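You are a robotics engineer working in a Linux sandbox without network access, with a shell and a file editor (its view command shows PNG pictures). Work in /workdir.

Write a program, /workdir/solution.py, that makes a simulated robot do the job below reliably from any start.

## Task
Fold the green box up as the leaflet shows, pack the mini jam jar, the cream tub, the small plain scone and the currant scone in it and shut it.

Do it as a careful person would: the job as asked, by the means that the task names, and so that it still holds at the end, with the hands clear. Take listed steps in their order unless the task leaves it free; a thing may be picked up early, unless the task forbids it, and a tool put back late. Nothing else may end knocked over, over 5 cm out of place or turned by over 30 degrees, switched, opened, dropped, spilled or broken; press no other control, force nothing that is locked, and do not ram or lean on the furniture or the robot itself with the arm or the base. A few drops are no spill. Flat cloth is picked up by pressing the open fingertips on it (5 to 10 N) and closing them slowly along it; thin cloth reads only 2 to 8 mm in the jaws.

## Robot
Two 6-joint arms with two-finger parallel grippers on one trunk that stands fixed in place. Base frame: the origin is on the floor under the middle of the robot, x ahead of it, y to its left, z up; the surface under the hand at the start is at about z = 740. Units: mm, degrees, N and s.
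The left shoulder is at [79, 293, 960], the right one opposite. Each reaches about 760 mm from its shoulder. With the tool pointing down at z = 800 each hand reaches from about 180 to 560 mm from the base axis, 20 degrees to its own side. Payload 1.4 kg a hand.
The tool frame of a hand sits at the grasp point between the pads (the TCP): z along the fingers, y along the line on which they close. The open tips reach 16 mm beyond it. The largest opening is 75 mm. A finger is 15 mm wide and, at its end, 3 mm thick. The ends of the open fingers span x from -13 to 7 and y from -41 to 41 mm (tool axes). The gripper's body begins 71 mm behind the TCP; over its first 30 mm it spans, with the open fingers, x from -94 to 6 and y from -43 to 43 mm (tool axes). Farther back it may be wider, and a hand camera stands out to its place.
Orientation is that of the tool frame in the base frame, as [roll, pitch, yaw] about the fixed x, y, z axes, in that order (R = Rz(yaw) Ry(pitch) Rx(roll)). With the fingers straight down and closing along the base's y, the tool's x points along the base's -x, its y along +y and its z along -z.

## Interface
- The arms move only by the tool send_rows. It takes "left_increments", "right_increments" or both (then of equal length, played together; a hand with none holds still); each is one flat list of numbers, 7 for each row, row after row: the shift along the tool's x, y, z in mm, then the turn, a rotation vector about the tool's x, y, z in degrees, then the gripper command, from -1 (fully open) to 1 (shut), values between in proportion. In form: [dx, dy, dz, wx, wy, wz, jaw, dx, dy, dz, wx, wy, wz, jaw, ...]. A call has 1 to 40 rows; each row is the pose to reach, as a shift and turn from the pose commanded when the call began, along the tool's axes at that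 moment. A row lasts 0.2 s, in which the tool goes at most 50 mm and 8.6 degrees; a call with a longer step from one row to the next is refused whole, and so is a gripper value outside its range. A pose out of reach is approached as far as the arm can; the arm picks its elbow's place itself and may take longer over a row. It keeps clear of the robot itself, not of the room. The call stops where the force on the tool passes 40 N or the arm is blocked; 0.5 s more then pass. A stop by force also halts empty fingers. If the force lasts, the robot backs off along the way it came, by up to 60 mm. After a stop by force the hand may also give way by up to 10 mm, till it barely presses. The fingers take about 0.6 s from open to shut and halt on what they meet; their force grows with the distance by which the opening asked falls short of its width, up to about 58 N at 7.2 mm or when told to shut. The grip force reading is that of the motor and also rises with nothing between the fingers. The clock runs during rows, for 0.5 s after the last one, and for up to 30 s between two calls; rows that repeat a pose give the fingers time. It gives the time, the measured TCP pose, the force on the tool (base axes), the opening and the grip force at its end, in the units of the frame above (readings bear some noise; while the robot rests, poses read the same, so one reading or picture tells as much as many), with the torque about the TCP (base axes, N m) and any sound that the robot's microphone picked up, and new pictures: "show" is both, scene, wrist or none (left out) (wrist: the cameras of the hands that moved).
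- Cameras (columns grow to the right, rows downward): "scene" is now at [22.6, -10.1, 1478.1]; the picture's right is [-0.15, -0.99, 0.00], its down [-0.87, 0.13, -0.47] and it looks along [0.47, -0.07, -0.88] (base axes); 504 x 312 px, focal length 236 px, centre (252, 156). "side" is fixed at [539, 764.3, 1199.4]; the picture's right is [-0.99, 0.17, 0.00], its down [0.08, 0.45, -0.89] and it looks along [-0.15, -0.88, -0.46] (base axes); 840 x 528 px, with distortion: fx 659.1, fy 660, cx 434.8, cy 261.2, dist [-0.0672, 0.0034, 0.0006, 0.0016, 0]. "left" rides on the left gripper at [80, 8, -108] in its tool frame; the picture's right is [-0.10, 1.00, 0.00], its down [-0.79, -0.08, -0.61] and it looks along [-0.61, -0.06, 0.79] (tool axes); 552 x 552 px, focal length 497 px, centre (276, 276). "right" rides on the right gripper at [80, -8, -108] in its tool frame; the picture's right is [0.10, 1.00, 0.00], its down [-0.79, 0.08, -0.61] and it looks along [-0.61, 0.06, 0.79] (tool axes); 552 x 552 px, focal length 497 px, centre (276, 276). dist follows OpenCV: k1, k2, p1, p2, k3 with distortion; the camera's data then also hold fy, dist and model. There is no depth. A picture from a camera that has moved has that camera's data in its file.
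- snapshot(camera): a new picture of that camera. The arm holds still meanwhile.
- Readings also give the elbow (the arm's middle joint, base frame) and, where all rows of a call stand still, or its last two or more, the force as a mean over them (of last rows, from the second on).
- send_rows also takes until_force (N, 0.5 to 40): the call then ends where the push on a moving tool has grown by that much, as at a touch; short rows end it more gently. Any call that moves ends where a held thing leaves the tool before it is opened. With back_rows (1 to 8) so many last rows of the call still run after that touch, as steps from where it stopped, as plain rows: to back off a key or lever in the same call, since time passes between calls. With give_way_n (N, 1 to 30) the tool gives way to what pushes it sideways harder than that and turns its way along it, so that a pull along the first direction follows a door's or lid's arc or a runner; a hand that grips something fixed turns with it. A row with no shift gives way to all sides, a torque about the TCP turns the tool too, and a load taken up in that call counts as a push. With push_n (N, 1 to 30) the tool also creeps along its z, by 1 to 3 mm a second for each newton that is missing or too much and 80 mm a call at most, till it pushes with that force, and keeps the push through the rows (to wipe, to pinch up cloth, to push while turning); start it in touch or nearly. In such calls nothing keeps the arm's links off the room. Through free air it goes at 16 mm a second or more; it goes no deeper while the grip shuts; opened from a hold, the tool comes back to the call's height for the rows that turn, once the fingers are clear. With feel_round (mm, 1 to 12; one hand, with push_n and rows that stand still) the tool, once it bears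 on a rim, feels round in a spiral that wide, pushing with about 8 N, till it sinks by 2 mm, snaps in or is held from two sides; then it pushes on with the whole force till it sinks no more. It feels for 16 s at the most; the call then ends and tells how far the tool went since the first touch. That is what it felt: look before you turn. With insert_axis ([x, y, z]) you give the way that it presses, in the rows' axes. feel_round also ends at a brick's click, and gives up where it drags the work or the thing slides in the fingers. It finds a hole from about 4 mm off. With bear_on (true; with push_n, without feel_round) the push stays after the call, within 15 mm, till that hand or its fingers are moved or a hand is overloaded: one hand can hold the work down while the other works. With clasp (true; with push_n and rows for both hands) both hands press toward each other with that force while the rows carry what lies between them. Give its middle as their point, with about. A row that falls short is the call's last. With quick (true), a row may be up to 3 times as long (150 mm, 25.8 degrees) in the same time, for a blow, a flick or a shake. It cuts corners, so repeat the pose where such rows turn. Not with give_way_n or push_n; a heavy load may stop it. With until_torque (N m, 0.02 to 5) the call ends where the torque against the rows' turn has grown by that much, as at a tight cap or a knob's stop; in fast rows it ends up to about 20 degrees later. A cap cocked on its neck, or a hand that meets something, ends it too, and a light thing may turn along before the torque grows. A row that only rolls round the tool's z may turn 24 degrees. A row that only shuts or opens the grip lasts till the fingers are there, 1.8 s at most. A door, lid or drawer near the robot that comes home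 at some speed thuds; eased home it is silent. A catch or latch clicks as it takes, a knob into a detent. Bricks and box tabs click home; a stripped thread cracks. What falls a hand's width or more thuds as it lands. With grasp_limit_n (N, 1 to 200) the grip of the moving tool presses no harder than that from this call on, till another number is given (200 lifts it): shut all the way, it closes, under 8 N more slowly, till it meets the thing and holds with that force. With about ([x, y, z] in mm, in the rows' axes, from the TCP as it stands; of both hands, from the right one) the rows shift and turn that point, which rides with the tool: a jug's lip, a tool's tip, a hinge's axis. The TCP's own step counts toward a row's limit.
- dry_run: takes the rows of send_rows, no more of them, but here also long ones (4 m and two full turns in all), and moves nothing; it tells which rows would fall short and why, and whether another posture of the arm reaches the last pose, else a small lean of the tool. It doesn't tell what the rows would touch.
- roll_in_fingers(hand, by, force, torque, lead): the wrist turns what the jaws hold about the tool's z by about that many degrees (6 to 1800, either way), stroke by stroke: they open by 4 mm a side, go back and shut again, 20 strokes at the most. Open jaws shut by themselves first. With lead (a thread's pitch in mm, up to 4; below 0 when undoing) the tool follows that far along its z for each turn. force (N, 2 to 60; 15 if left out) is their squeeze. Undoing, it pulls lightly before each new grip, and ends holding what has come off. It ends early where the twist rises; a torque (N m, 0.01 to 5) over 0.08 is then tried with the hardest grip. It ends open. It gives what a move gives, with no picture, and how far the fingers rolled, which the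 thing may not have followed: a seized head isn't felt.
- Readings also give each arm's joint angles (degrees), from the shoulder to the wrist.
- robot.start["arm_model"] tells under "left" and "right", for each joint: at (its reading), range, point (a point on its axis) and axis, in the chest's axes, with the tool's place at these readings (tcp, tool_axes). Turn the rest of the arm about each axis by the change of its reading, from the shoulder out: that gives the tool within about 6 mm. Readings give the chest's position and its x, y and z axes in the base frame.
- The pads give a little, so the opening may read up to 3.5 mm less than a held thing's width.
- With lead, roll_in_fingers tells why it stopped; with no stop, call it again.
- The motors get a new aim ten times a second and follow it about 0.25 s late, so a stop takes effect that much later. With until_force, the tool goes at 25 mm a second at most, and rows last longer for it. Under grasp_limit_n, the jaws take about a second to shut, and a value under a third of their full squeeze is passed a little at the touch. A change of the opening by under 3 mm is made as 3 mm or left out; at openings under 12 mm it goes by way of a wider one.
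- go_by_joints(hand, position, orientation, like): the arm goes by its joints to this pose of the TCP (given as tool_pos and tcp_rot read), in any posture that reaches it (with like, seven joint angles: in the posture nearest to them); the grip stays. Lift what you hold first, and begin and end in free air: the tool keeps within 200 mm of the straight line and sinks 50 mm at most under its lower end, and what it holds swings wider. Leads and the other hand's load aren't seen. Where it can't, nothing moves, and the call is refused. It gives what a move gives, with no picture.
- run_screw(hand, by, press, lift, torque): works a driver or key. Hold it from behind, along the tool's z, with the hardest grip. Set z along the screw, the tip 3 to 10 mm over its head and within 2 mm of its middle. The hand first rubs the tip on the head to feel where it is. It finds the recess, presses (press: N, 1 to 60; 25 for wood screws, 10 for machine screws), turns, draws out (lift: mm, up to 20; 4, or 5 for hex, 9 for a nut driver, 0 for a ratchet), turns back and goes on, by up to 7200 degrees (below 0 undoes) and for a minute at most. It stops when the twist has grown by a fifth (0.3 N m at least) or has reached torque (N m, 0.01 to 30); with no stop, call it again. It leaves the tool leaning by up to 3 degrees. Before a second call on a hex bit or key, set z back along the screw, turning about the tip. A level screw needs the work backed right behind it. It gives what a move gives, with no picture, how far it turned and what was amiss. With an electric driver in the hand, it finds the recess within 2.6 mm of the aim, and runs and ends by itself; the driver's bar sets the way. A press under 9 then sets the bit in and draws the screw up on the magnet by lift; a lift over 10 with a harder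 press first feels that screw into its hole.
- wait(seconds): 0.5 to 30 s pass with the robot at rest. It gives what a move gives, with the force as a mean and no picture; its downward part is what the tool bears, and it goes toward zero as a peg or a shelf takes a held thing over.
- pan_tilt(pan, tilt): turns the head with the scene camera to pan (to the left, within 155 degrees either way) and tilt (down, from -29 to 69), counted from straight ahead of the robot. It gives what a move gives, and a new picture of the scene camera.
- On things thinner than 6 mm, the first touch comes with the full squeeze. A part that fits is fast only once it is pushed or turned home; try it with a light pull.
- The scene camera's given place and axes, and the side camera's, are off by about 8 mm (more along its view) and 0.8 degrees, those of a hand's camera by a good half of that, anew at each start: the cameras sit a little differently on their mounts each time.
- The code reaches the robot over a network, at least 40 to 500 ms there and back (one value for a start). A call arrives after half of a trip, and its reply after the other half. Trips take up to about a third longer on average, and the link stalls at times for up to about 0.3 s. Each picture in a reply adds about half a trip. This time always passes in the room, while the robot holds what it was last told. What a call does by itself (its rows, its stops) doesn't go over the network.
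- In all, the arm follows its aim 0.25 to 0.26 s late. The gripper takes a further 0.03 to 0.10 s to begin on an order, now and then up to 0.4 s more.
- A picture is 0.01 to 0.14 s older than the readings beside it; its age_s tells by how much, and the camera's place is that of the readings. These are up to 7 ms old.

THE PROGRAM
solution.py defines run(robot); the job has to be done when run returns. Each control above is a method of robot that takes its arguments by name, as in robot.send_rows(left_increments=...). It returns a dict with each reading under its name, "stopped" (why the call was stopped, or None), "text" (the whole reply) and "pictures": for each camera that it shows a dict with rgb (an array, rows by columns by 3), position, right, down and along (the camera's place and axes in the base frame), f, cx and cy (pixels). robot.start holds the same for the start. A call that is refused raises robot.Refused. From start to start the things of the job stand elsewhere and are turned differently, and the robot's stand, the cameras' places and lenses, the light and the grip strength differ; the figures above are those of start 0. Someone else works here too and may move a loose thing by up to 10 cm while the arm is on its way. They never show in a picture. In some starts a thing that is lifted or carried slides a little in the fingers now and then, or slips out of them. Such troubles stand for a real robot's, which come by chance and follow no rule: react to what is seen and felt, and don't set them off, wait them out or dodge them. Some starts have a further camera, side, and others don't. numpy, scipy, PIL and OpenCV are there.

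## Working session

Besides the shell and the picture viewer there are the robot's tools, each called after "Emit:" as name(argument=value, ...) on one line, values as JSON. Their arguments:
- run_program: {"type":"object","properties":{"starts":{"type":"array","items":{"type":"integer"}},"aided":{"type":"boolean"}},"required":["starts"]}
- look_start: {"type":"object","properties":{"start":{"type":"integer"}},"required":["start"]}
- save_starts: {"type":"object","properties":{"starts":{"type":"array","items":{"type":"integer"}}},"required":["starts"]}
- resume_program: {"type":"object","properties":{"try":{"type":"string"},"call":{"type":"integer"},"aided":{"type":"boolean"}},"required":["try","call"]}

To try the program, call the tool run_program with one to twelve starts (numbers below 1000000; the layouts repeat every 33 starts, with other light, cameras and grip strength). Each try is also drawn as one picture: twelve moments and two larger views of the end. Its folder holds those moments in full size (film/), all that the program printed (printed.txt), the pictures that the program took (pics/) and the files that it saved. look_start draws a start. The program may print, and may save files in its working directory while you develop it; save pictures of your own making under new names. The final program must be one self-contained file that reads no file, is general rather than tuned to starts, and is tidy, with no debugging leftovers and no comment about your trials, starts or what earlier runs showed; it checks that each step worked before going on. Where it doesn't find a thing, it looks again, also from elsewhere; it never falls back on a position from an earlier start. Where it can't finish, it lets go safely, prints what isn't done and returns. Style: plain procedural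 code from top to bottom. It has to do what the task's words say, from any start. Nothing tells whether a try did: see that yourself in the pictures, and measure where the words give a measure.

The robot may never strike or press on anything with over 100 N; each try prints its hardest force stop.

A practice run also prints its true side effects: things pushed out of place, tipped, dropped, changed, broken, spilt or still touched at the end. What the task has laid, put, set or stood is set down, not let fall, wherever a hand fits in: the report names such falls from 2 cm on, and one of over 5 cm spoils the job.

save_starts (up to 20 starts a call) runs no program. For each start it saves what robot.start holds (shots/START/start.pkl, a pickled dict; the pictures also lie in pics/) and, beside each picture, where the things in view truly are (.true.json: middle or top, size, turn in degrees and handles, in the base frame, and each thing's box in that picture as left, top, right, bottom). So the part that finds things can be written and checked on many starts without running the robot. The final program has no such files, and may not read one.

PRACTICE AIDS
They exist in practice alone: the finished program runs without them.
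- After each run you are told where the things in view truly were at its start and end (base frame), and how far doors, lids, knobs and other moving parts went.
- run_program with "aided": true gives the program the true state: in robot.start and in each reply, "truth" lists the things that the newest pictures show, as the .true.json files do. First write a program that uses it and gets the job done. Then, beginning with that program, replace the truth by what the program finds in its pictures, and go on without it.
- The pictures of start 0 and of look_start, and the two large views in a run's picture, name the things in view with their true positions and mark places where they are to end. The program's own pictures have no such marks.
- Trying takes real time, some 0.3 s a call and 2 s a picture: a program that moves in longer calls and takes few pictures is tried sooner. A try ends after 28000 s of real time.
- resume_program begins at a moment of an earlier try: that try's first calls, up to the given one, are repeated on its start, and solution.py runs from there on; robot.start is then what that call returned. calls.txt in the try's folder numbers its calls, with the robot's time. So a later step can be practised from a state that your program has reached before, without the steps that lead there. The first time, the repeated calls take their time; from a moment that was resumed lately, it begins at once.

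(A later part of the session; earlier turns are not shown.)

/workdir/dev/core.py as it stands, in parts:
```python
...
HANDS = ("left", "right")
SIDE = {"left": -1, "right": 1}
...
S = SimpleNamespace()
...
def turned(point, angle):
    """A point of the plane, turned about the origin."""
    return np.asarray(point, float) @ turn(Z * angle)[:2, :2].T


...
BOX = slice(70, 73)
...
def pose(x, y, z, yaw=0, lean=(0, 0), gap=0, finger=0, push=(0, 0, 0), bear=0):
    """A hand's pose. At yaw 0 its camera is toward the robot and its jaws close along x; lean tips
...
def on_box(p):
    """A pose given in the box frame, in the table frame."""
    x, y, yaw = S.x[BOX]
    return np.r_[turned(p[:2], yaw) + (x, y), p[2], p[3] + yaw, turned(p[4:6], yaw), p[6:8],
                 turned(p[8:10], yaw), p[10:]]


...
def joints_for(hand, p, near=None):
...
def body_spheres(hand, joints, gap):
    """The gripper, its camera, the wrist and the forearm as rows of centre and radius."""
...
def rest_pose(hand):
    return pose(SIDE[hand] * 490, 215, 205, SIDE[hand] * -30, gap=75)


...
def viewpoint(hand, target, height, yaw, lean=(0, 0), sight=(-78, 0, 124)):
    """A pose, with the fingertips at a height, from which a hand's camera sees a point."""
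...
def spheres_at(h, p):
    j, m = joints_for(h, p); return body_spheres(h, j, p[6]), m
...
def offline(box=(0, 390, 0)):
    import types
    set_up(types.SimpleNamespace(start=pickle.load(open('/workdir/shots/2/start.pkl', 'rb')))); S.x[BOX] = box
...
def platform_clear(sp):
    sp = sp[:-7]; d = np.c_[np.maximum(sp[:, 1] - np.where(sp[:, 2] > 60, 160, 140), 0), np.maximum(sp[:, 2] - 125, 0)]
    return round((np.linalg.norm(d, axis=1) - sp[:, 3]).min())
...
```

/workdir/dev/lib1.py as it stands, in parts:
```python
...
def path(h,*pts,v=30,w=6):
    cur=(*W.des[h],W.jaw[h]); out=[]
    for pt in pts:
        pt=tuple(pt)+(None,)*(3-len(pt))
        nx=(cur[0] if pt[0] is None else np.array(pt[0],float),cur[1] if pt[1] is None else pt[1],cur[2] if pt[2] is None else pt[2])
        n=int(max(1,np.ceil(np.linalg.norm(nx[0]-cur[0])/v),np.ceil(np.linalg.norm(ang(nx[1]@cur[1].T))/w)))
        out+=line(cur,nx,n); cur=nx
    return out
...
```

```bash
cd /workdir; cat src/f_carry.py; cat exp/e9.py; cat tools/x.sh tools/lg.sh tools/build.py
```

```text
# ---------------------------------------------------------------- going about and looking

HEAD_TILT = 58
PLATFORM_Y, PLATFORM_HIGH = 160, 125


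def eased(hand, p):
    """The pose, leant toward the hand's shoulder as far as its reach asks."""
    way = S.arm[hand].links[0][:2] - p[:2]
    for extra in range(0, 60, 5):
        leant = p.copy()
        leant[4:6] += extra * way / np.linalg.norm(way)
        if reaches(hand, leant, margin=6):
            return leant
    return p


def route(hand, p, height):
    """Poses that lead up to a height, across, and down to a pose."""
    start, end = (changed(q, z=max(q[2], height)) for q in (here(hand), p))
    count = int(np.linalg.norm(end[:3] - start[:3]) / 80) + 2
    return [eased(hand, q) for q in np.linspace(start, end, count)] + [p]


def travel(hand, p, height=175):
    return move(hand, *route(hand, p, height), step=40, spin=7)


def rest_pose(hand):
    return pose(SIDE[hand] * 490, 215, 205, SIDE[hand] * -30, gap=75)


def rest(*hands):
    """Take hands out of the head camera's view of the table."""
    paths = {hand: route(hand, rest_pose(hand), 175) for hand in hands or HANDS
             if np.linalg.norm((here(hand) - rest_pose(hand))[:3]) > 30}
    if paths:
        move_both(paths, step=40, spin=7)


def viewpoint(hand, target, height, yaw, lean=(0, 0), sight=(-78, 0, 124)):
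    """A pose, with the fingertips at a height, from which a hand's camera sees a point."""
    way = S.arm[hand].links[0][:2] - target[:2]
    for extra in range(0, 55, 5):
        p = pose(*target, yaw, lean + extra * way / np.linalg.norm(way), 75)
        axes = tool_pose(p)[1]
        ray = axes @ sight
        eye = target + ray * (height - target[2] + (axes @ (78, 0, -124))[2]) / ray[2]
        p[:3] = eye + axes @ (-78, 0, 124)
        if ray[2] < -30 and reaches(hand, p, margin=7):
            return p
    return None


def look(*cameras):
    """Correct the estimate by new pictures. Returns the last one that fitted, if any."""
    fitted = None
    for camera in cameras:
        shot = take(camera)
        if camera != "scene" and not S.arm[camera].mounted and fit_fingertips(shot):
            shot = take(camera)
        fitted = shot if fit_box(shot) else fitted
    compare()  #DEV
    return fitted


def look_from(hand, point, height, yaw, lean=(0, 0), over=130):
    """Look at a point of the box with a hand's camera. The yaw is for the right hand."""
    s = SIDE[hand]
    p = viewpoint(hand, on_box(pose(*point))[:3], height, s * yaw, np.multiply(lean, (s, 1)))
    if p is None:
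        return None
    travel(hand, p, max(over, height))
    return look(hand)


def locate_blank():
    """Find the flat blank with the head camera."""
    rest()
    for _ in range(3):
        shot = take("scene")
        score, box = find_blank(shot)
        if score > 0.5:
            expect(BOX, box, [8, 8, 2], afresh=True)
            fit_box(shot)
            compare()  #DEV
            return shot
    raise Failed("the flat box is not to be seen")


def calibrate(hand, views):
    """Learn an arm's errors from pictures of the flat blank in several postures."""
    s, turn_of = SIDE[hand], S.x[BOX][2]
    seen = [look_from(hand, (*turned((s * x, y), -turn_of) + (0, 45), 0), height, yaw, lean)
            for x, y, height, yaw, lean in views]
    if sum(shot is not None for shot in seen) < len(views) // 2:
        raise Failed(f"the {hand} hand's camera does not find the box")


# ---------------------------------------------------------------- picking and placing

TIPS_UP = 12


def spot_all(shot, names):
    """Note where the named things stand. Returns the names of those that did not show."""
    missing = []
    for kind in KINDS:
        wanted = [name for name in names if THINGS[name] == kind]
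        known = [S.things[name] for name in S.things if THINGS[name] == kind and name not in wanted]
        found = spot_things(shot, kind, TABLE, len(wanted) + len(known), 0.35) if wanted else []
        found = [p for p in found if all(np.linalg.norm(p - q) > 35 for q in known)][:len(wanted)]
        if len(found) == 2 and wanted[0] in S.things:
            found.sort(key=lambda p: np.linalg.norm(p - S.things[wanted[0]]))
        S.things.update(zip(wanted, found))
        missing += wanted[len(found):]
    log("spotted", {n: S.things[n].round() for n in names if n not in missing}, missing)  #DEV
    return missing


def find_things(names):
    """Find things with the head camera, turning it to either side if need be."""
    rest()
    missing = spot_all(take("scene"), names)
    for pan in (25, -25, 0) if missing else ():
        shot = take("scene", call("pan_tilt", pan=pan, tilt=HEAD_TILT)["pictures"]["scene"])
        missing = spot_all(shot, missing)
    if missing:
        raise Failed(f"the {missing[0]} is not to be seen")


def spot_closely(hand, name, span, least):
    """Where a thing stands by a hand's camera, within a span of where it is thought to be."""
    steps = np.arange(-span - 75, span + 75, 1.5)
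    places = S.things[name] + np.stack(np.meshgrid(steps, steps), -1)
    found = spot_things(take(hand), THINGS[name], places, 2, least)
    others = [S.things[other] for other in S.things if other != name]
    found = [p for p in found if abs(p - S.things[name]).max() < span
             and all(np.linalg.norm(p - q) > 25 for q in others)]
    log("close", name, [p - S.things[name] for p in found], found)  #DEV
    return found[0] if found else None


def grasp_pose(place, yaw, lean, gap=75, z=TIPS_UP):
    """Jaws round an upright thing, the hand leaning toward its camera."""
    ahead = turned((0, 12 * np.tan(np.radians(lean - 21))), yaw)
    return pose(*place + ahead, z, yaw, turned((0, -lean), yaw), gap)


def crowding(hand, p, name):
    """By how many mm a hand in a pose comes too near to anything but the named thing."""
    joints, margin = joints_for(hand, p)
    if margin < 5 or not reaches(hand, changed(p, (0, 0, 50))):
        return np.inf
    spheres = body_spheres(hand, joints, p[6])[:-7]
    centres, radii = spheres[:, :3], spheres[:, 3]
    gaps = [np.hypot(room(S.air_room, centres), np.maximum(centres[:, 2] - 145, 0)) - 12,
            np.hypot(*np.maximum(centres[:, 1:] - (PLATFORM_Y, PLATFORM_HIGH), 0).T) - 12]
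    gaps += [np.hypot(np.maximum(np.linalg.norm(centres[:, :2] - place, axis=1) - 26, 0),
                      np.maximum(centres[:, 2] - 42, 0)) - 6
             for other, place in S.things.items() if other != name]
    if crease("back") > 45:
        local = abs(turned(centres[:, :2] - S.x[BOX][:2], -S.x[BOX][2]))
        gaps.append(np.linalg.norm(np.maximum(np.c_[local, centres[:, 2]] - (110, 65, 70), 0), axis=1) - 8)
    return sum(max((radii - gap).max(), 0) for gap in gaps)


def best_grasp(name, place, hands, leans):
    """Cost, hand, yaw and lean of the best way to hold a thing at a place."""
    options = []
    for hand in hands:
        out = place - S.arm[hand].links[0][:2]
        heading = np.degrees(np.arctan2(-out[0], out[1]))
        options += [(crowding(hand, grasp_pose(place, heading + twist, lean), name) + abs(twist) / 20
                     + abs(lean - 22) / 15 + np.linalg.norm(out) / 200, hand, heading + twist, lean)
                    for twist in (0, 20, -20, 45, -45, 70, -70, 90, -90) for lean in leans]
    return min(options)


def holds(hand, name):
    return S.reply[hand + "_finger_gap"] > 22 and S.reply[hand + "_finger_gap"] < 66


def set_jaws(hand, gap, **options):
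    move(hand, *[changed(here(hand), gap=gap)] * 6, **options)


def pick(name, hands, leans):
    """Take a thing up, looking for it anew if it has gone. Returns the hand and its lean."""
    for attempt in range(6):
        if attempt:
            find_things([name])
        cost, hand, yaw, lean = best_grasp(name, S.things[name], hands, leans)
        log("grasp", name, round(cost, 1), hand, round(yaw), lean)  #DEV
        if np.isinf(cost):
            return None
        rest(OTHER[hand])
        view = viewpoint(hand, np.r_[S.things[name], 30], 150, yaw, sight=(-45, 0, 124))
        travel(hand, view)
        place = spot_closely(hand, name, 60, 0.3)
        if place is None:
            continue
        S.things[name], p = place, grasp_pose(place, yaw, lean)
        if np.isinf(crowding(hand, p, name)):
            continue
        travel(hand, changed(p, z=58), 100)
        if spot_closely(hand, name, 14, 0.2) is None:
            continue
        move(hand, p, step=12)
        if tip(hand)[2] < TIPS_UP + 8:
            set_jaws(hand, 0, grasp_limit_n=KINDS[THINGS[name]][3])
            state(hand, "closed " + name)  #DEV
            move(hand, changed(p, z=58, gap=0), step=12)
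            if holds(hand, name):
                return hand, lean
        set_jaws(hand, 75, grasp_limit_n=200)
    raise Failed(f"the {name} could not be picked up")


def put(hand, name, p, height):
    """Carry the held thing over at a height and set it down. Returns whether it came along."""
    if not move(hand, *route(hand, changed(p, z=height, gap=0), height), step=22, spin=5):
        call("wait", seconds=1)
    if holds(hand, name):
        move(hand, *route(hand, changed(p, z=height, gap=0), height), changed(p, (0, 0, -1), gap=0), step=12)
    arrived = holds(hand, name)
    state(hand, "put " + name)  #DEV
    set_jaws(hand, 2 * KINDS[THINGS[name]][0] + 11, grasp_limit_n=200)
    move(hand, eased(hand, changed(here(hand), z=max(height, 70))), step=20)
    return arrived


# ---------------------------------------------------------------- making room

OUTLINE = EDGE_POINT[EDGE_CUT][::3, :2]
# Where leaning grippers come low while they fold: half width, and from and to in y.
WORK_ZONES = ((405, -95, 150), (330, -190, 225))


def blank_crowding(box):
    """How badly the flat blank, and the hands that work on it, fit at a place."""
    points = turned(OUTLINE, box[2]) + box[:2]
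    hands = np.array([(-300, 30), (300, 30), (-175, 185), (175, 185)]) + box[:2]
    return (np.sum(np.maximum(22 - room(S.air_room, points), 0) ** 2)
            + np.sum(np.maximum(PLATFORM_Y + 10 - points[:, 1], 0) ** 2)
            + np.sum(np.maximum((80, 80, 40, 40) - room(S.air_room, hands), 0) ** 2))


def choose_site():
    sites = [np.array([x, y, 0.0]) for x in range(-120, 81, 10) for y in range(375, 411, 5)]
    return min(sites, key=lambda b: blank_crowding(b) + 0.05 * b[0] ** 2 + 0.5 * (b[1] - 390) ** 2)


def next_stage(box, site):
    """Where to drag the blank next on its way to the site."""
    way = np.r_[site[:2] - box[:2], wrap(site[2] - box[2])]
    stages = np.ceil(max(np.linalg.norm(way[:2]) / 60, abs(way[2]) / 16))
    if stages <= 1:
        return box + way
    shifts = [np.array([x, y, 0]) for x in range(-40, 41, 10) for y in range(-40, 41, 10)]
    return box + way / stages + min(shifts, key=lambda d: blank_crowding(box + way / stages + d) + d @ d)


def in_the_way(site, margin):
    """The cells of the table's map that the blank crosses on its way or that the folding needs."""
    box, cells = S.x[BOX], on_blank(TABLE, S.x[BOX], margin + 30)
    for _ in range(14):
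        box = next_stage(box, site)
        cells |= on_blank(TABLE, box, margin + 35)
    x, y = (TABLE - site[:2]).transpose(2, 0, 1)
    for half, near, far in WORK_ZONES:
        cells |= (abs(x) < half + margin) & (y > near - margin) & (y < far + margin)
    return cells


def park(name, barred, lean_wanted):
    """Move a thing to the nearest free place from which it can be packed."""
    for _ in range(4):
        held = pick(name, HANDS, (0, 12, 22, 32, 42, 50))
        if held is None:
            raise Failed(f"the {name} is out of reach")
        hand, lean = held
        places = TABLE[::3, ::3].reshape(-1, 2)
        costs = np.linalg.norm(places - S.things[name], axis=1) / 10 + 1000 * barred[::3, ::3].ravel()
        costs += 5 * np.maximum(60 - room(S.floor_room, places), 0) + np.maximum(100 - room(S.air_room, places), 0)
        span = np.linalg.norm(places - S.arm[hand].links[0][:2], axis=1)
        costs += np.maximum(span - 500 - 3.5 * min(lean, lean_wanted), 0) + np.maximum(340 - places[:, 1], 0)
        for other in S.things.keys() - {name}:
            costs += 3 * np.maximum(110 - np.linalg.norm(places - S.things[other], axis=1), 0)
        options = [(best_grasp(name, places[k], [hand], [lean]), k) for k in np.argsort(costs)[:48:6]]
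        (_, _, yaw, _), k = min(options, key=lambda option: option[0][0] + costs[option[1]])
        log("park", name, places[k], round(costs[k]))  #DEV
        if put(hand, name, grasp_pose(places[k], yaw, lean), 70):
            S.things[name] = places[k]
            return
        find_things([name])
    raise Failed(f"the {name} could not be moved")


def clear_site(site):
    """Move the things that are in the way of the folding."""
    for _ in range(8):
        find_things(list(THINGS))
        needed = in_the_way(site, 0)
        names = [name for name in THINGS if room(1.0 * needed, S.things[name]) > 0.5]
        if not names:
            return
        name = min(names, key=lambda n: best_grasp(n, S.things[n], HANDS, (22, 42))[0])
        park(name, in_the_way(site, 18), SLOTS_IN_BOX[name][1])
    raise Failed("there is no room to fold the box")


def drag(goal):
    """Slide the blank with a pressing fingertip of each hand. It follows them only in part."""
    box, options = S.x[BOX].copy(), []
    spots = [np.array(p) for p in ((-165, 0), (165, 0), (0, 195), (0, -65), (-60, 70), (60, 70))]
    strokes = {hand: [] for hand in HANDS}
    for hand in HANDS:
        for spot in spots:
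            a, b = turned(spot, box[2]) + box[:2], turned(spot, goal[2]) + goal[:2]
            ends = [eased(hand, pose(*q, 3, 0, (SIDE[hand] * 25, 0))) for q in (a - 0.2 * (b - a), b + 0.3 * (b - a))]
            if min(a[1], b[1]) > S.table_front + 25 and all(crowding(hand, q, None) < 12 for q in ends):
                strokes[hand].append(ends)
    options = [(left, right) for left in strokes["left"] for right in strokes["right"]
               if min(right[k][0] - left[k][0] for k in (0, 1)) > 60]
    if not options:
        raise Failed("the hands do not reach the flat box")
    pair = dict(zip(HANDS, max(options, key=lambda o: np.linalg.norm((o[0][0] - o[1][0])[:2]))))
    move_both({hand: route(hand, changed(a, z=12), 120) for hand, (a, b) in pair.items()}, step=35, spin=7)
    move_both({hand: [a, changed(a, push=-7 * Z)] for hand, (a, b) in pair.items()}, step=8)
    pull = {hand: 3.5 * (b - a)[:3] / max(np.linalg.norm((b - a)[:3]), 10) - 7 * Z for hand, (a, b) in pair.items()}
    count = int(max(np.linalg.norm((b - a)[:3]) for a, b in pair.values()) / 9) + 2
    move_both({hand: [changed(q, push=pull[hand]) for q in np.linspace(a, b, count)] + [changed(b, push=-7 * Z)]
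               for hand, (a, b) in pair.items()}, step=12)
    move_both({hand: [b, changed(b, z=40)] for hand, (a, b) in pair.items()}, step=15)
    log("dragged", box, "->", goal)  #DEV


def bring_blank(site):
    """Drag the blank to the site, with its lid away from the robot."""
    for attempt in range(22):
        locate_blank()
        slack = 1 + attempt // 8
        if np.linalg.norm(S.x[BOX][:2] - site[:2]) < 9 * slack and abs(wrap(S.x[BOX][2])) < 3 * slack:
            S.x[BOX.start + 2] = wrap(S.x[BOX][2])
            return
        clear_site(site)
        drag(next_stage(S.x[BOX], site))
    raise Failed("the flat box could not be slid into place")


def get_ready():
    """Look round, learn the arms' errors, and lay the blank out with room about it."""
    for hand in HANDS:
        jump(hand, rest_pose(hand))
    call("pan_tilt", pan=0, tilt=HEAD_TILT)
    locate_blank()
    for hand in HANDS:
        calibrate(hand, ((0, 20, 150, 0, (0, 0)), (60, -25, 110, 70, (0, 0)), (110, 15, 100, 0, (20, -10)),
                         (0, -35, 90, 100, (0, -15)), (80, 105, 100, -30, (10, -25))))
        rest(hand)
    shot = locate_blank()
    find_things(list(THINGS))
    map_room(shot)
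    site = choose_site()
    log("site", site)  #DEV
    save("cal")  #DEV
    bring_blank(site)
    clear_site(site)


def run(robot):
    set_up(robot); get_ready(); save('ready')
#!/bin/bash
# x.sh [exp.py] : build dev solution (src + dev hooks + optional experiment that redefines run)
cd /workdir; python3 tools/build.py dev $1
#!/bin/bash
d=$(ls -dt /workdir/runs/*/ | head -1); echo $d; cut -c1-240 $d/log.txt | sed 's/  */ /g; s/\[ /[/g; s/ \]/]/g; s/\.0,/,/g' | awk '/TRUTH/{sub(/^#[0-9]+ /,""); sub(/TRUTH/,""); printf " |%s", $0; next}{printf "\n%s",$0}' | grep . | tail -n ${1:-200}; tail -4 $d/printed.txt
"""build.py dev [exp.py] -> dev/core.py + solution.py (with hooks) ; build.py final -> clean solution.py"""
import glob,sys
src=''.join(open(f).read() for f in sorted(glob.glob('/workdir/src/*.py')))
if sys.argv[1]=='final':
    open('/workdir/solution.py','w').write(''.join(l for l in src.splitlines(True) if '#DEV' not in l).rstrip()+'\n')
else:
    src+='\n'+open('/workdir/dev/devtools.py').read(); open('/workdir/dev/core.py','w').write(src)
    open('/workdir/solution.py','w').write(src+'\n'+(open(sys.argv[2]).read() if len(sys.argv)>2 else ''))
```

```bash
cd /workdir; cat exp/lib.py; cat dev/devtools.py; cat dev/fake.py
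```

```text
def hold(hand, p, force=15):
    move(hand, on_box(changed(p, z=70)), on_box(changed(p, z=12)))
    move(hand, on_box(changed(p, z=3)), on_box(changed(p, z=3, push=(0,0,-force))), step=8)
def arc_y(p, y0, a):
    "turn the place of pose p about the crease along x at y0"
    q = p.copy(); r, h = p[1] - y0, p[2] - 1.5
    q[1], q[2] = y0 + r * cos(a) - h * sin(a), 1.5 + r * sin(a) + h * cos(a); return q
def arc_x(p, x0, a):
    s = np.sign(x0); q = p.copy(); r, h = s * (p[0] - x0), p[2] - 1.5
    q[0], q[2] = x0 + s * (r * cos(a) - h * sin(a)), 1.5 + r * sin(a) + h * cos(a); return q
def let_go(hand, z=60):
    p = here(hand); move(hand, changed(p), changed(p, z=z), step=15)
def arc(p, name, a, tilt=0):
    "pose p (box frame, flat blank) swung about a crease of the floor; the push swings along"
    _, point, axis, _ = PANELS[name]; c = np.array([*point, 1.5]); R = turn(axis * a); q = p.copy()
    q[:3] = c + R @ (p[:3] - c); q[8:11] = R @ p[8:11]; q[4:6] += tilt * np.cross(axis, Z)[:2]; return q
def flat_to_box(point, name, **angles):
    x = np.zeros(SIZE)
    for k, v in angles.items(): x[CREASE[k.replace('_', ' ')]] = v
    R, t = panel_frames(x); k = NAMES.index(name); return R[k] @ (np.array(point) - (0, 0, 1.5)) + t[k], R[k]
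def drag(hand, goal, at=(0,0), N=6):
    start=S.x[BOX].copy(); yaw=SIDE[hand]*40-wrap(start[2]-goal[2])/2; p=pose(*at,3,yaw,turned((0,-15),yaw),gap=70)
    move(hand,on_box(changed(p,z=70)),on_box(changed(p,z=10)))
    move(hand,on_box(changed(p,push=(0,0,-N))),step=8); state(hand,'pressed')
    a=on_box(p); S.x[BOX]=goal; b=on_box(p); way=(b-a)[:3]/np.linalg.norm((b-a)[:3])*.5*N
    move(hand,changed(a,push=way-N*Z),changed(b,push=way-N*Z),changed(b,push=-N*Z),step=12,spin=3); state(hand,'dragged')
    move(hand,changed(b),changed(b,z=90),step=15)
    expect(BOX,None,[8,8,3]); fit_box(take(hand)); estimate(); truth()
def lift_ear(hand,name,N=6,alpha=13,top=42,tilt=-.7):
    s=SIDE[hand]; d=1 if 'back' in name else -1
    p=pose(s*157.4,d*89,1,0,(s*alpha,0))
    move(hand,on_box(changed(p,(s*8,0,60))),on_box(changed(p,(s*6,0,12))))
    move(hand,on_box(changed(p,(s*4,0,0),push=(0,0,-2))),on_box(changed(p,push=(-s*N,0,-3))),step=5); state(hand,'preload')
    move(hand,*[on_box(arc(changed(p,push=(-s*N,0,min(a/14,1)*.8)),name,a,tilt)) for a in np.linspace(0,top,7)],step=10,spin=5); state(hand,'lifted'); peek('',hand)
    move(hand,changed(here(hand)),changed(here(hand),(s*15,0,20)),changed(here(hand),(s*40,0,30)),step=15); peek('released',hand)
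def wedge(hand,name,top=35,ly=0):
    s=SIDE[hand]; d=1 if 'back' in name else -1
    p=pose(s*92,d*106,3,0,(s*50,ly))
    move(hand,on_box(changed(p,(s*85,0,50))),on_box(changed(p,(s*65,0,8))))
    move(hand,on_box(changed(p,(s*40,0,0))),on_box(changed(p,(s*15,0,0))),on_box(changed(p,(0,0,2),push=(-s*1,0,0))),step=8); state(hand,'under'); peek('',hand)
    move(hand,*[on_box(changed(arc(changed(p,z=-2),name,a),push=(-s*1.5,-d*3.3*sin(a),3.3*cos(a)*min(a/14,1)))) for a in np.linspace(7,top,5)],step=8); state(hand,'wedged'); peek('',hand); peek()
    move(hand,changed(here(hand),(s*30,0,0)),changed(here(hand),(s*80,0,0))); peek('released',hand)
def on_panel(x,name,point,heading,flip,gap=0,push=(0,0,0),finger=0,off=0,tilt=0):
    "fingertips at a point of the flat blank, tool body toward heading in the panel's plane; flip 1: camera to the left of heading seen from the inner face"
    R,t=panel_frames(x); k=NAMES.index(name); z=-np.array([cos(heading),sin(heading),0]); xx=flip*np.array([-sin(heading),cos(heading),0])
    A=turn(-flip*xx*tilt)@np.c_[xx,np.cross(z,xx),z]
    return pose_of(R[k]@np.array([*point,off])+t[k],R[k]@A,gap,finger,push)
def mom(h,tag=''): log(tag,'M',TABLE_AXES@S.reply[h+'_moment']*1000,'grip',S.reply[h+'_grasp_force'])
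def with_creases(**angles):
    x=S.x.copy()
    for k,v in angles.items(): x[CREASE[k.replace('_',' ')]]=v
    return x
def at(x,name,point,off=0):
    R,t=panel_frames(x); k=NAMES.index(name); return R[k]@np.array([*point,off])+t[k],R[k]
def touch(x,name,point,off,yaw,lean,force=0,gap=0,finger=0):
    place,R=at(x,name,point,off); b=x[BOX][2]
    return pose(*place,yaw+b,turned(lean,b),gap,finger,R[:,2]*force)
def front_grip(hand,angle,gap=0,F=0):
    s=SIDE[hand]; return on_panel(with_creases(front=angle,floor=0),'front',(s*58,-100),-90+s*18,s,gap,(0,0,-F))
def grip_front(hand):
    s=SIDE[hand]; a=crease('front'); p=on_panel(S.x,'front',(s*58,-100),-90+s*18,s,40)
    move(hand,changed(p,z=190),changed(p,-60*tool_pose(p)[1][:,2]),p,step=20); move(hand,*[changed(p,gap=0)]*4); state(hand,'grip')
    move(hand,front_grip(hand,88,0,6),step=10); S.x[CREASE['floor']]=0; S.x[CREASE['front']]=88; state(hand,'down')
def ungrip(hand,up=(0,0,60),gap=40):
    p=changed(here(hand),gap=gap); move(hand,p,p,p,changed(p,up),step=20)
def front_ear(hand,a0):
    s=SIDE[hand]; n=hand+' front ear'
    P=lambda a,F=0,r=42: touch(with_creases(**{n:a}),n,(s*(99.6+r),-103),-5,s*np.interp(a,(0,170),(-20,15)),(s*12,-8),F)
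    move(hand,changed(P(a0-25),z=120),P(a0-25),step=25)
    move(hand,*[P(a,np.clip((a-a0)/70,0,2.5)) for a in np.arange(a0-20,170,15)],P(172,2.5),P(172,2.5),step=14); state(hand,'flat'); peek('',hand)
    move(hand,P(150,1),P(120,0),P(90),changed(P(85),z=110),step=20); peek('rel',hand)
def back_ear(hand):
    s=SIDE[hand]; n=hand+' back ear'; w=crease('back')
    P=lambda a,F=0: touch(with_creases(**{n:a}),n,(s*(99.6+np.interp(a,(0,50),(47,42))),100),np.interp(a,(0,40),(-8,-3)),s*np.interp(a,(0,170),(0,20)),(s*np.interp(a,(0,60,120),(50,38,18)),-10),F)
    a=P(0); a[2]=max(a[2],3)
    move(hand,changed(a,(s*30,0,100)),changed(a,(s*25,0,10)),changed(a,(s*15,0,0)),a,step=20); state(hand,'under'); peek('',hand)
    move(hand,*[P(a,a/70) for a in np.arange(15,170,15)],P(172,3),P(172,3),step=14); state(hand,'flat'); peek('',hand)
    move(hand,P(150,1),P(120,0),P(90),changed(P(85),(s*10,0,60)),step=20); peek('rel',hand)
def ear_grip(hand,th,lean,gap=0,F=0,v=40,u=28,dz=0):
    return on_box(pose(SIDE[hand]*99.6,61.5+v*cos(th)-u*sin(th),1.5+v*sin(th)+u*cos(th)+dz,0,(0,lean),gap,push=(0,0,-F)))
def side_pose(hand,x,z,lam,gap=0,y=-5,pitch=25,push=(0,0)):
    "outer fingertip at x (outward) and z; tool rolled outward by lam; push (inward, up)"
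    s=SIDE[hand]; A=turn(Y*s*lam)@turn(X*pitch)@FINGERS_DOWN
    return on_box(pose_of((s*x,y,z),A,gap,s,(-s*push[0],0,push[1])))
def carry(hand,a,b,limit=5,yaw=0,la=(0,0),lb=(0,0),z=10,yb=None):
    p=pose(*a,z,yaw,la,75); q=pose(*b,z,yaw if yb is None else yb,lb,0)
    move(hand,changed(p,z=100),p,step=25); move(hand,*[changed(p,gap=0)]*8,grasp_limit_n=limit); state(hand,'item'); mom(hand)
    move(hand,changed(p,z=110,gap=0),changed(q,z=110),changed(q,z=z+1),step=25); state(hand,'set')
    move(hand,*[changed(q,gap=75)]*4,changed(q,z=110,gap=75),grasp_limit_n=200)
def flap_pose(hand,a,c,lam,gap=0,force=0,d=36,y=-5,pitch=32,off=None,lift=0):
    s=SIDE[hand]; x=with_creases(**{hand+'_outer':a,hand+'_top':min(max(c/2,c-13),90),hand+'_inner':c-min(max(c/2,c-13),90),'floor':0})
    if off is None: off=-4-26*np.tan(np.radians(max(0,100-lam-a-c)))
    place,R=at(x,hand+' inner',(s*(176+d),y),off)
    A=turn(Z*x[BOX][2])@turn(Y*s*lam)@turn(X*pitch)@FINGERS_DOWN
    if gap is None: gap=np.clip((105-s*to_box(place)[0])/cos(lam),0,70)
    return pose_of(place+Z*lift,A,gap,-s,R[:,2]*force)
def raise_flap(hand,goal):
    g=OTHER[hand]; s=SIDE[hand]; low=here(g)
    P=lambda a,c=0,F=0,**k: flap_pose(hand,a,c,50,0,F,d=42,pitch=12,y=0,**k)
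    shift=np.r_[np.array(goal)-S.x[BOX][:2],0]; move(g,changed(low,(0,0,45)),changed(low,shift+(0,0,45)),step=15); low=changed(low,shift); S.x[BOX][:2]=goal
    p=P(0,off=0,lift=3)
    move(hand,changed(p,(s*45,0,110)),changed(p,(s*45,0,10)),p,step=20); state(hand,'under'); peek()
    move(g,changed(low),changed(low,push=(0,0,-12)),step=12); state(g,'down'); peek()
    move(hand,*[P(a,a/4,a/75) for a in (25,37,50,62,75,88)],step=15); state(hand,'up'); peek()
    move(hand,P(65,10,.3),P(38),changed(P(33),(s*25,0,0)),changed(P(33),(s*25,0,90)),step=20); peek('rel')
def stroke(h,a,b,l0):
    P=lambda th,gap=0,F=0: ear_grip(h,th,l0-(th-a),gap,F,u=33)
    move(h,changed(ear_grip(h,a,-12,36,u=33),(0,-15,70)),P(a,36),step=20); move(h,*[P(a)]*4); state(h,'grasp')
    move(h,*[P(t,0,4) for t in np.linspace(a,b,5)[1:]],step=10,spin=5); state(h,b); peek('')
    return P
def back_now(d): peek('back','side+scene'); a=TRUTH.get('green box back wall',dict(now=d))['now']; return a if a>20 else d
def roll(hand,every=False):
    s=SIDE[hand]; P=lambda *a,**k: flap_pose(hand,*a,**k)
    move(hand,changed(P(35,0,50,45),(s*25,0,90)),changed(P(35,0,50,45),(s*25,0,0)),P(38,0,50,45),step=20); state(hand,'start'); peek()
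    for a in ((65,4,50,45,.6),(90,25,48,52,2),(90,60,42,52,3),(90,90,30,None,3.5),(90,105,24,None,4),(90,125,17,None,4),(90,150,6,None,3)):
        move(hand,P(*a),step=12,spin=4); state(hand,a[:2]); peek('','side+scene')
    save('r'+hand[0])
    move(hand,wall_pose(hand,30,38),wall_pose(hand,9,36),step=12); state(hand,'deep'); peek()
    move(hand,*[wall_pose(hand,9,0)]*6,grasp_limit_n=200); state(hand,'pinch'); peek()
def wall_pose(hand,z,gap,F=0,pitch=30,x=105,y=-4):
    s=SIDE[hand]; return on_box(pose_of((s*x,y,z),turn(X*pitch)@FINGERS_DOWN,gap,s,(0,0,-F)))
def seat_pose(hand,z,gap,F=0,inward=0,pitch=41,y=20):
    s=SIDE[hand]; return on_box(pose_of((s*(99.5-inward),y,z),turn(X*pitch)@FINGERS_DOWN,gap,0,(0,0,-F),82))
def seat(h):
    P=lambda *a,**k: seat_pose(h,*a,**k)
    move(h,P(32,38,inward=14),P(17,36,inward=12),step=12); state(h,'deep')
    move(h,*[P(17,0)]*6,grasp_limit_n=200); state(h,'pinch'); peek()
    move(h,*[P(17,0)]*2,grasp_limit_n=6); state(h,'light'); mom(h)
    for F in (12,17,21,24):
        move(h,P(14,0,F),step=8); state(h,F); heard=S.reply.get('heard',''); peek()
        if 'click' in heard: break
    move(h,P(14,0,8),step=10,grasp_limit_n=200)
def unseat(h):
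    P=lambda *a,**k: seat_pose(h,*a,**k)
    move(h,P(18,0),P(18,30),P(18,30),changed(P(18,30),(0,-20,100)),step=20); peek('free','side+scene')
def side_grip(h,gap,F=0,z=45): return seat_pose(h,z,gap,F,pitch=30,y=-28)
def grip_side(h):
    move(h,changed(side_grip(h,34),(0,-10,80)),side_grip(h,34),step=25); move(h,*[side_grip(h,0)]*3); move(h,changed(side_grip(h,0),push=(0,0,-10))*np.r_[np.ones(11),0],step=10); state(h,'held')
def wing_pose(h,w,F=0,lid=0):
    s=SIDE[h]; n=h+' wing'; az=np.interp(w,(0,90,172),(7,-20,-68)); L=np.interp(w,(0,90,172),(54,54,48))
    return touch(with_creases(**{n:w,'lid':lid}),n,(s*(91.3+43),127.3+62),-5,s*85,(s*L*cos(az),L*sin(az)),F)
def fold_wing(h):
    s=SIDE[h]; P=lambda w,F=0: wing_pose(h,w,F,crease('lid'))
    move(h,changed(P(-18),(s*60,-60,10)),changed(P(-18),(s*35,0,0)),P(-18),step=25); state(h,'behind'); peek()
    for w,F in ((20,1),(50,1.8),(90,2.2),(130,2.4),(160,2.6),(174,3)):
        move(h,P(w,F),step=14); state(h,w); peek('','side+scene')
    move(h,P(150,1),P(120),P(85),changed(P(85),(s*40,-20,20)),step=20); peek('rel','side+scene')
def tuck_grip(h,t,lid,gap=0,F=0,head=30):
    s=SIDE[h]; x=with_creases(tuck=t,lid=lid); p=on_panel(x,'tuck',(s*55,247.5+32),90-s*(90-head),-s,gap)
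    way=at(x,'lid',(s*55,127.3))[0]-p[:3]; return changed(p,push=way/np.linalg.norm(way)*F)
def grip_tuck(h):
    p=tuck_grip(h,crease('tuck'),crease('lid'),50); back=-tool_pose(p)[1][:,2]
    move(h,changed(p,back*60+(0,-20,0)),changed(p,back*50),p,step=25); move(h,*[changed(p,gap=0)]*4); state(h,'tuck')
    move(h,tuck_grip(h,0,-3,0,5),step=10); S.x[CREASE['tuck']]=0; S.x[CREASE['lid']]=-3; state(h,'held')
def drop_tuck(h,t=0,lid=-3,gap=40):
    p=tuck_grip(h,t,lid,gap); move(h,changed(p,gap=0),p,p,changed(p,-55*tool_pose(p)[1][:,2]),step=20)
def strip_pose(h,z,F=0):
    s=SIDE[h]; return on_box(pose(s*99.5,-15,z,0,(s*27,-5),0,0,(0,0,-F)))
def steer_pose(h,lid,t,Ml=0,Mt=0,d=32,x0=0,off=-4):
    s=SIDE[h]; x=with_creases(lid=lid,tuck=t); u=(lid+t-44)/133
    p=touch(x,'tuck',(x0,247.5+d),off,s*10,(s*(25-12*u),-5-43*u))
    axis=turn(Z*x[BOX][2])@X; J=np.array([np.cross(axis,p[:3]-at(x,n,(x0,y))[0]) for n,y in (('lid',127.3),('tuck',247.5))])
    return changed(p,push=np.linalg.pinv(J)@(Ml,Mt))
def edge_pose(h,lid,t,F=0,phi=10,x0=0,back=0):
    s=SIDE[h]; x=with_creases(lid=lid,tuck=t); L=np.interp(t,(45,75,105),(18,28,48))
    p=on_box(pose(0,0,0,0,(s*8,-L),0,0,(0,F*cos(phi),-F*sin(phi)),13))
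    p[:3]=at(x,'tuck',(x0,307.8),-1.5)[0]-tool_pose(p)[1]@(-18.6,0,-12.8)+np.r_[turned((0,-back),x[BOX][2]),0]; return p
def lid_pose(h,lid,F=0,r=35,off=-3,x0=12):
    s=SIDE[h]; p=touch(with_creases(lid=lid),'lid',(s*x0,127.3+r),off,0,(s*38,0),F); return p
def edge_pose(h,lid,t,F=0,back=0,over=22):
    s=SIDE[h]; x=with_creases(lid=lid,tuck=t); edge=at(x,'tuck',(0,307.8),-1.5)[0]; way=at(x,'lid',(0,127.3))[0]-edge; way/=np.linalg.norm(way)
    p=on_box(pose(0,0,0,0,(s*22,-max(lid+t-128,0)),0,0,bear=15))
    p[:3]=edge-tool_pose(p)[1]@(-6-over*.7,0,-over*.7)-way*back; return changed(p,push=way*F)
def cage_pose(h,lid,t,k=1,t0=60,d=34,slack=0,off=-1.5):
    s=SIDE[h]; x=with_creases(lid=lid,tuck=t)
    p=touch(x,'tuck',(s*35,247.5+d),off,s*90,(s*np.interp(lid,(0,50),(32,12)),-np.interp(lid,(0,66),(8,30))),0,0,-s)
    place,R=at(x,'lid',(0,200),-1.5); across=-s*tool_pose(p)[1][:,1]
    p[6]=np.clip((place-p[:3])@R[:,2]/(across@R[:,2])+slack,0,75)
    axis=turn(Z*x[BOX][2])@X; J=np.array([np.cross(axis,p[:3]-at(x,n,(0,y))[0]) for n,y in (('lid',127.3),('tuck',247.5))])
    return changed(p,push=np.linalg.pinv(J)@(k*np.array([56+.8*lid-45*sin(lid),1.9*min(20+t-t0,28+.4*t)])))
def refer(h,finger):
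    p=here(h); q=p.copy(); q[7]=finger; q[:3]+=tool_pose(p)[1]@(tip_offset(q)-tip_offset(p)); S.arm[h].goal=q
def shut_pose(h,lid,r,gap,F=0,off=-1.5):
    s=SIDE[h]; return touch(with_creases(lid=lid),'lid',(s*35,127.3+r),off,s*90,(s*12,-30),F,gap,s)
# development hooks, appended to the build
import pickle, os
np.set_printoptions(suppress=True, linewidth=220, precision=1)
LOG = open('log.txt', 'a') if 'runs' in os.getcwd() else None
TRUTH = {}
SHOW = [True]
def log(*a): print(f'#{getattr(S, "calls", 0)}', *a, file=LOG, flush=True)
def note_truth(r):
    extra = [k for k in r if not k.startswith(('left', 'right', 'chest', 'head')) and k not in ('clock', 'stopped', 'text', 'pictures', 'truth', 'taken', 'arm_model')]
    if extra: log('EXTRA', {k: r[k] for k in extra})
    for l in r.get('text', '').split('\n'):
        if any(w in l for w in ('sound', 'click', 'thud', 'heard', 'microphone')): log('TEXT', l[:200])
    if r.get('truth') and r.get('pictures'):
        TRUTH.clear(); TRUTH.update({t['name']: t for t in r['truth']})
def short(n): return ''.join(w[0] if w in ('left', 'right') else w[:2].capitalize() for w in n.replace(' wall', '').replace('lid wing', 'wing').replace(' flap', '').split())
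def truth(tag=''):
    b = TRUTH.get('green box')
    log(tag, 'TRUTH', ' '.join(f"{short(n[10:])}={t['now']:.0f}" for n, t in sorted(TRUTH.items()) if 'now' in t and abs(t['now']) > 0.7), b and (-b['centre'][1], b['centre'][0], b['centre'][2], b['yaw'] + 90, b['tilt']))
def estimate(tag=''):
    log(tag, 'EST', ' '.join(f"{short(n)}={crease(n):.0f}" for n in sorted(CREASE) if abs(crease(n)) > 0.7), S.x[BOX])
def state(h, tag=''):
    log(tag, h[0], 'tip', to_box(tip(h)), 'err', tip(h) - here(h)[:3], 'F', TABLE_AXES @ S.reply[h + '_force'], 'gap', S.reply[h + '_finger_gap'], S.reply.get('sound', ''))
def show_fit(shot, pixels, met, change, prior):
    if not SHOW[0]: return
    log('fit', shot.camera, f'{met.sum()}/{len(met)}', change[:9])
    im = shot.rgb[..., ::-1].copy(); im[shot.hidden > 0] //= 2
    for p, m in zip(pixels, met): cv2.circle(im, (int(p[0]), int(p[1])), 1, (0, 255, 255) if m else (0, 0, 255), -1)
    os.makedirs('fit', exist_ok=True); cv2.imwrite(f'fit/{S.calls:03d}_{shot.camera}.jpg', im)
def save(name):
    pickle.dump({k: v for k, v in S.__dict__.items() if k not in ('robot', 'reply')}, open(name + '.pkl', 'wb')); log('SAVED', name)
def restore(robot, path):
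    S.__dict__.update(pickle.load(open(path, 'rb'))); S.robot, S.reply = robot, robot.start
    if len(S.x) < SIZE: S.x = np.insert(S.x, 73, 0); S.cov = np.insert(np.insert(S.cov, 73, 0, 0), 73, 0, 1)
    for a in S.arm.values(): a.goal = np.r_[a.goal, np.zeros(12 - len(a.goal))]
def fold_state(**angles):
    x = S.x.copy()
    for k, v in angles.items():
        for n in CREASE:
            if n == k.replace('_', ' ') or n.endswith(' ' + k.replace('_', ' ')) and k not in ('front', 'back'): x[CREASE[n]] = v
    return x
_G = np.array([(a, b, 0) for a in np.arange(-240, 241, 5.) for b in np.arange(-127, 310, 5.)]); _K = panel_at(_G); _G, _K = np.r_[_G[_K >= 0], EDGE_POINT], np.r_[_K[_K >= 0], EDGE_PANEL]
def panel_cloud(x):
    R, t = panel_frames(x); return np.einsum('nij,nj->ni', R[_K], _G) + t[_K]
def spheres_at(h, p):
    j, m = joints_for(h, p); return body_spheres(h, j, p[6]), m
def clear_panels(sp, x, skip=(), ignore=0, at=None):
    P = panel_cloud(x); k = np.array([not any(NAMES[i] == s for s in skip) for i in range(len(NAMES))])[_K]
    if ignore: sp = sp[np.linalg.norm(sp[:, :3] - at, axis=1) > ignore]
    d = np.linalg.norm(sp[:, None, :3] - P[k][None], axis=2) - sp[:, 3:] - 1.5; i = np.unravel_index(d.argmin(), d.shape)
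    return round(d[i]), NAMES[_K[k][i[1]]]
def clear_arms(a, b): return round((np.linalg.norm(a[:, None, :3] - b[None, :, :3], axis=2) - a[:, None, 3] - b[None, :, 3]).min())
def offline(box=(0, 390, 0)):
    import types
    set_up(types.SimpleNamespace(start=pickle.load(open('/workdir/shots/2/start.pkl', 'rb')))); S.x[BOX] = box
def peek(tag='', cam='side'):
    seen = {}
    for c in cam.split('+'): call('snapshot', camera=c); seen.update(TRUTH)
    TRUTH.update(seen); truth(tag)

def note_move(plans):
    if LOG is None: return
    with open('moves.txt', 'a') as f:
        for h in plans:
            a = S.arm[h]; c = solve_joints(h, *a.command, a.joints)[0]
            print(SIDE[h], *np.r_[a.goal, a.joints, c, read_joints(h), a.way, S.reply[h + '_force']].round(3), file=f)
from scipy.spatial import ConvexHull
def _hull(v): return ConvexHull(np.array(v, float)).equations
def _box(x, y, z): return _hull([(a, b, c) for a in x for b in y for c in z])
_FINGER = {'tip': _hull([(x, y, z) for z, xs, t in ((16, (-4, 7.5), 2.5), (-8, (-26, 7.5), 6.5)) for x in xs for y in (0, t)]),
           'finger': _hull([(x, y, z) for z, xs, t in ((-8, (-26, 7.5), 6.5), (-29, (-45, 7.5), 15)) for x in xs for y in (0, t)]),
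           'root': _hull([(x, y, z) for z, xs, t in ((-29, (-45, 7.5), 15), (-50, (-93, 7.5), 23), (-66, (-93, 7.5), 23)) for x in xs for y in (0, t)])}
_BODY = {'plate': _box((-94, 7), (-43, 43), (-80, -66)), 'motor': _box((-70, -12), (-29, 29), (-200, -80)), 'strut': _box((-12, 75), (-12, 12), (-120, -104)), 'camera': _box((70, 104), (-24, 24), (-127, -88))}
def grip_clear(p, x, skip=(), parts=None):
    "least distances of the gripper's parts to panels and table: list of (distance, part, panel)"
    place, axes = tool_pose(p); keep = ~np.isin(_K, [NAMES.index(s) for s in skip]); L = (panel_cloud(x)[keep] - place) @ axes; K = _K[keep]; out = []
    F = np.c_[L[:, 0], abs(L[:, 1]) - p[6] / 2, L[:, 2]]
    for group, Q in ((_FINGER, F), (_BODY, L)):
        for name, eq in group.items():
            d = (Q @ eq[:, :3].T + eq[:, 3]).max(1) - 1.5
            for k in np.unique(K[d < 30]): out.append((round(d[K == k].min()), name, short(NAMES[k])))
    for name, v in (('root', [(-93, s * (p[6] / 2 + 23), -50) for s in (-1, 1)]), ('plate', [(a, b, -66) for a in (-94, 7) for b in (-43, 43)]), ('camera', [(a, b, c) for a in (70, 104) for b in (-24, 24) for c in (-127, -88)])):
        out.append((round((place + np.array(v) @ axes.T)[:, 2].min()), name, 'table'))
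    return sorted(out)
def platform_clear(sp):
    sp = sp[:-7]; d = np.c_[np.maximum(sp[:, 1] - np.where(sp[:, 2] > 60, 160, 140), 0), np.maximum(sp[:, 2] - 125, 0)]
    return round((np.linalg.norm(d, axis=1) - sp[:, 3]).min())
def report(h, p, x, tag='', other=None, under=6):
    sp, m = spheres_at(h, p); seen = {}
    for d, part, panel in grip_clear(p, x):
        if d < under: seen.setdefault((part, panel), d)
    print(tag, f'j{m:.0f} pl{platform_clear(sp)}', '' if other is None else f'arm{clear_arms(sp, other)}', ' '.join(f'{a}/{b}:{d}' for (a, b), d in seen.items()))

def cheat(h=None, off=(0, 0)):
    "set the estimate from the truth"
    peek('cheat', 'side+scene'); b = TRUTH['green box']; rock = b['tilt']
    S.x[BOX] = (-b['centre'][1] + off[0], b['centre'][0] - 61.5 * (1 - cos(rock)) + off[1], b['yaw'] + 90); S.x[CREASE['floor']] = rock
    for n, t in TRUTH.items():
        k = n[10:].replace(' wall top', ' top').replace(' wall', '').replace('lid wing', 'wing').replace(' flap', '').replace('lid tuck', 'tuck')
        if 'now' in t and k in CREASE: S.x[CREASE[k]] = t['now']
        elif 'now' in t: log('UNKNOWN', n)

def true_name(n): return n[10:].replace(' wall top', ' top').replace(' wall', '').replace('lid wing', 'wing').replace(' flap', '').replace('lid tuck', 'tuck')
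def compare(tag=''):
    "estimate against the truth of the newest picture"
    b = TRUTH.get('green box'); out = []; T = {true_name(n): t['now'] for n, t in TRUTH.items() if 'now' in t and n.startswith('green box')}
    if b: T['floor'] = b['tilt']; out.append(f"d{S.x[BOX] - (-b['centre'][1], b['centre'][0] - 61.5 * (1 - cos(b['tilt'])), b['yaw'] + 90)}")
    out += [f"{short(n)}={crease(n):.0f}" + (f"/{T[n]:.0f}" if n in T and abs(T[n] - crease(n)) > 1.5 else '' if n in T else '?') for n in NAMES if abs(crease(n)) > 1.5 or abs(T.get(n, 0)) > 1.5]
    log('CMP', tag, S.x[BOX], *out)
"""kinematic stand-in to check reach of an experiment before a real try"""
import sys; sys.path.insert(0,'/workdir/dev')
import pickle,numpy as np,runpy,os,types
os.chdir('/workdir/view'); G=runpy.run_path('/workdir/solution.py'); g=G['run'].__globals__; S=g['S']
st=pickle.load(open('/workdir/shots/2/start.pkl','rb')); st['truth']=[dict(name='green box',centre=[388,-44,742],yaw=-90,tilt=0)]
def call(name,**kw):
    S.calls+=1
    if name=='send_rows':
        for h in g['HANDS']:
            if h+'_increments' in kw:
                a=np.r_[[np.zeros(7)],np.reshape(kw[h+'_increments'],(-1,7))]
                if np.linalg.norm(np.diff(a[:,:3],axis=0),axis=1).max()>50: print('LONG ROW',S.calls)
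                r=[g['turn'](v) for v in a[:,3:6]]
                if max(np.linalg.norm(g['turn_vector'](p.T@q)) for p,q in zip(r,r[1:]))>8.6: print('BIG TURN',S.calls)
        sp=[g['body_spheres'](h,S.arm[h].joints,S.arm[h].goal[6]) for h in g['HANDS']]; c=g['clear_arms'](*sp)
        if c<10: print('ARMS',S.calls,c)
        if min(map(g['platform_clear'],sp))<15: print('PLATFORM',S.calls,list(map(g['platform_clear'],sp)))
    return dict(stopped=None,text='',pictures=st['pictures'])
g.update(call=call,cheat=lambda *a,**k:0,tip=lambda h:S.arm[h].goal[:3],take=lambda *a,**k:None,fit_box=lambda *a,**k:{},fit_fingertips=lambda s:False,state=lambda *a:0,truth=lambda *a:0,save=lambda n:0,estimate=lambda *a:0,read_joints=lambda h:getattr(S.arm[h],'joints',np.array(st[h+'_joint angles'])[g['JOINTS']]))
g["TRUTH"].update({"green box "+n+w:dict(now=10) for n in g["NAMES"] for w in (""," wall")}); g["log"]=lambda *a:0
g['expect_crease']=g['expect_crease']; g['cheat']=lambda *a,**k:[S.x.__setitem__(g['CREASE'][n],v) for n,v in eval(os.environ.get('C','{}')).items()]
g['run'](types.SimpleNamespace(start=st)); print('fake ok',S.calls)
```

```bash
cd /workdir; cat > /tmp/t.py <<'E'
import sys; sys.path.insert(0,'/workdir/dev')
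from core import *
offline()
for h in HANDS:
    p=rest_pose(h); j,m=joints_for(h,p); print(h,j,m, platform_clear(body_spheres(h,j,75)))
    for x,y,height,yaw,lean in ((0, 20, 150, 0, (0, 0)), (60, -25, 110, 70, (0, 0)), (110, 15, 100, 0, (20, -10)),(0, -35, 90, 100, (0, -15)), (80, 105, 100, -30, (10, -25))):
      for box in ((0,390,0),(-213,300,30),(141,499,-39)):
        S.x[BOX]=box; s=SIDE[h]
        pt=(*turned((s*x,y),-box[2])+(0,45),0)
        p=viewpoint(h,on_box(pose(*pt))[:3],height,s*yaw,np.multiply(lean,(s,1)))
        print('  ',box,None if p is None else (p[:6], platform_clear(spheres_at(h,p)[0])))
E
python3 /tmp/t.py; tools/x.sh exp/e9.py
```

```text
left [-47.6   3.8 105.   71.2  90.  -17.6] 16.789620581641955 86
   (0, 390, 0) (array([  0. , 360.6, 150. ,   0. ,   0. ,   0. ]), 168)
   (-213, 300, 30) (array([-235.5,  264.6,  150. ,    0. ,    0. ,    0. ]), 103)
   (141, 499, -39) (array([127.8, 390. , 150. ,   0. , -13.8, -14.5]), 146)
   (0, 390, 0) (array([-125. ,  386.3,  110. ,  -70. ,    0. ,    0. ]), 175)
   (-213, 300, 30) (array([-360.5,  290.3,  110. ,  -70. ,    0. ,    0. ]), 81)
   (141, 499, -39) (array([ 22.3, 467.2, 110. , -70. ,  -6.7,  -7.4]), 152)
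   (0, 390, 0) (array([-149.3,  353.4,  100. ,    0. ,  -20. ,  -10. ]), 94)
   (-213, 300, 30) (array([-384.8,  257.4,  100. ,    0. ,  -20. ,  -10. ]), 55)
   (141, 499, -39) (array([ 20. , 452.4, 100. ,   0. , -20. , -10. ]), 179)
   (0, 390, 0) (array([ -56.1,  386.1,   90. , -100. ,    0. ,  -15. ]), 136)
   (-213, 300, 30) (array([-291.6,  290.1,   90. , -100. ,    0. ,  -15. ]), 42)
   (141, 499, -39) (array([  93.9,  473.1,   90. , -100. ,   -7.3,  -21.8]), 163)
   (0, 390, 0) (array([-57.4, 410.6, 100. ,  30. , -10. , -25. ]), 120)
   (-213, 300, 30) (array([-292.9,  314.5,  100. ,   30. ,  -10. ,  -25. ]), 49)
   (141, 499, -39) (array([112. , 509.5, 100. ,  30. , -10. , -25. ]), 169)
right [-47.6   3.8 105.   71.2  90.  -17.6] 16.812657831421504 86
   (0, 390, 0) (array([  0. , 360.6, 150. ,   0. ,   0. ,   0. ]), 168)
   (-213, 300, 30) (array([-198.8,  232.1,  150. ,    0. ,   13.1,   -7.3]), 69)
   (141, 499, -39) (array([169.3, 459.6, 150. ,   0. ,   0. ,   0. ]), 230)
   (0, 390, 0) (array([125. , 386.3, 110. ,  70. ,   0. ,   0. ]), 175)
   (-213, 300, 30) (array([-97.7, 284.2, 110. ,  70. ,   4.4,  -2.4]), 73)
   (141, 499, -39) (array([294.3, 485.3, 110. ,  70. ,   0. ,   0. ]), 241)
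   (0, 390, 0) (array([149.3, 353.4, 100. ,   0. ,  20. , -10. ]), 94)
   (-213, 300, 30) (array([-86.2, 257.4, 100. ,   0. ,  20. , -10. ]), 55)
   (141, 499, -39) (array([318.6, 452.4, 100. ,   0. ,  20. , -10. ]), 179)
   (0, 390, 0) (array([ 56.1, 386.1,  90. , 100. ,   0. , -15. ]), 136)
   (-213, 300, 30) (array([-168.5,  286.5,   90. ,  100. ,    4.6,  -17.1]), 38)
   (141, 499, -39) (array([225.4, 485.1,  90. , 100. ,   0. , -15. ]), 234)
   (0, 390, 0) (array([ 57.4, 410.6, 100. , -30. ,  10. , -25. ]), 120)
   (-213, 300, 30) (array([-178.1,  314.5,  100. ,  -30. ,   10. ,  -25. ]), 49)
   (141, 499, -39) (array([226.7, 509.5, 100. , -30. ,  10. , -25. ]), 213)
```

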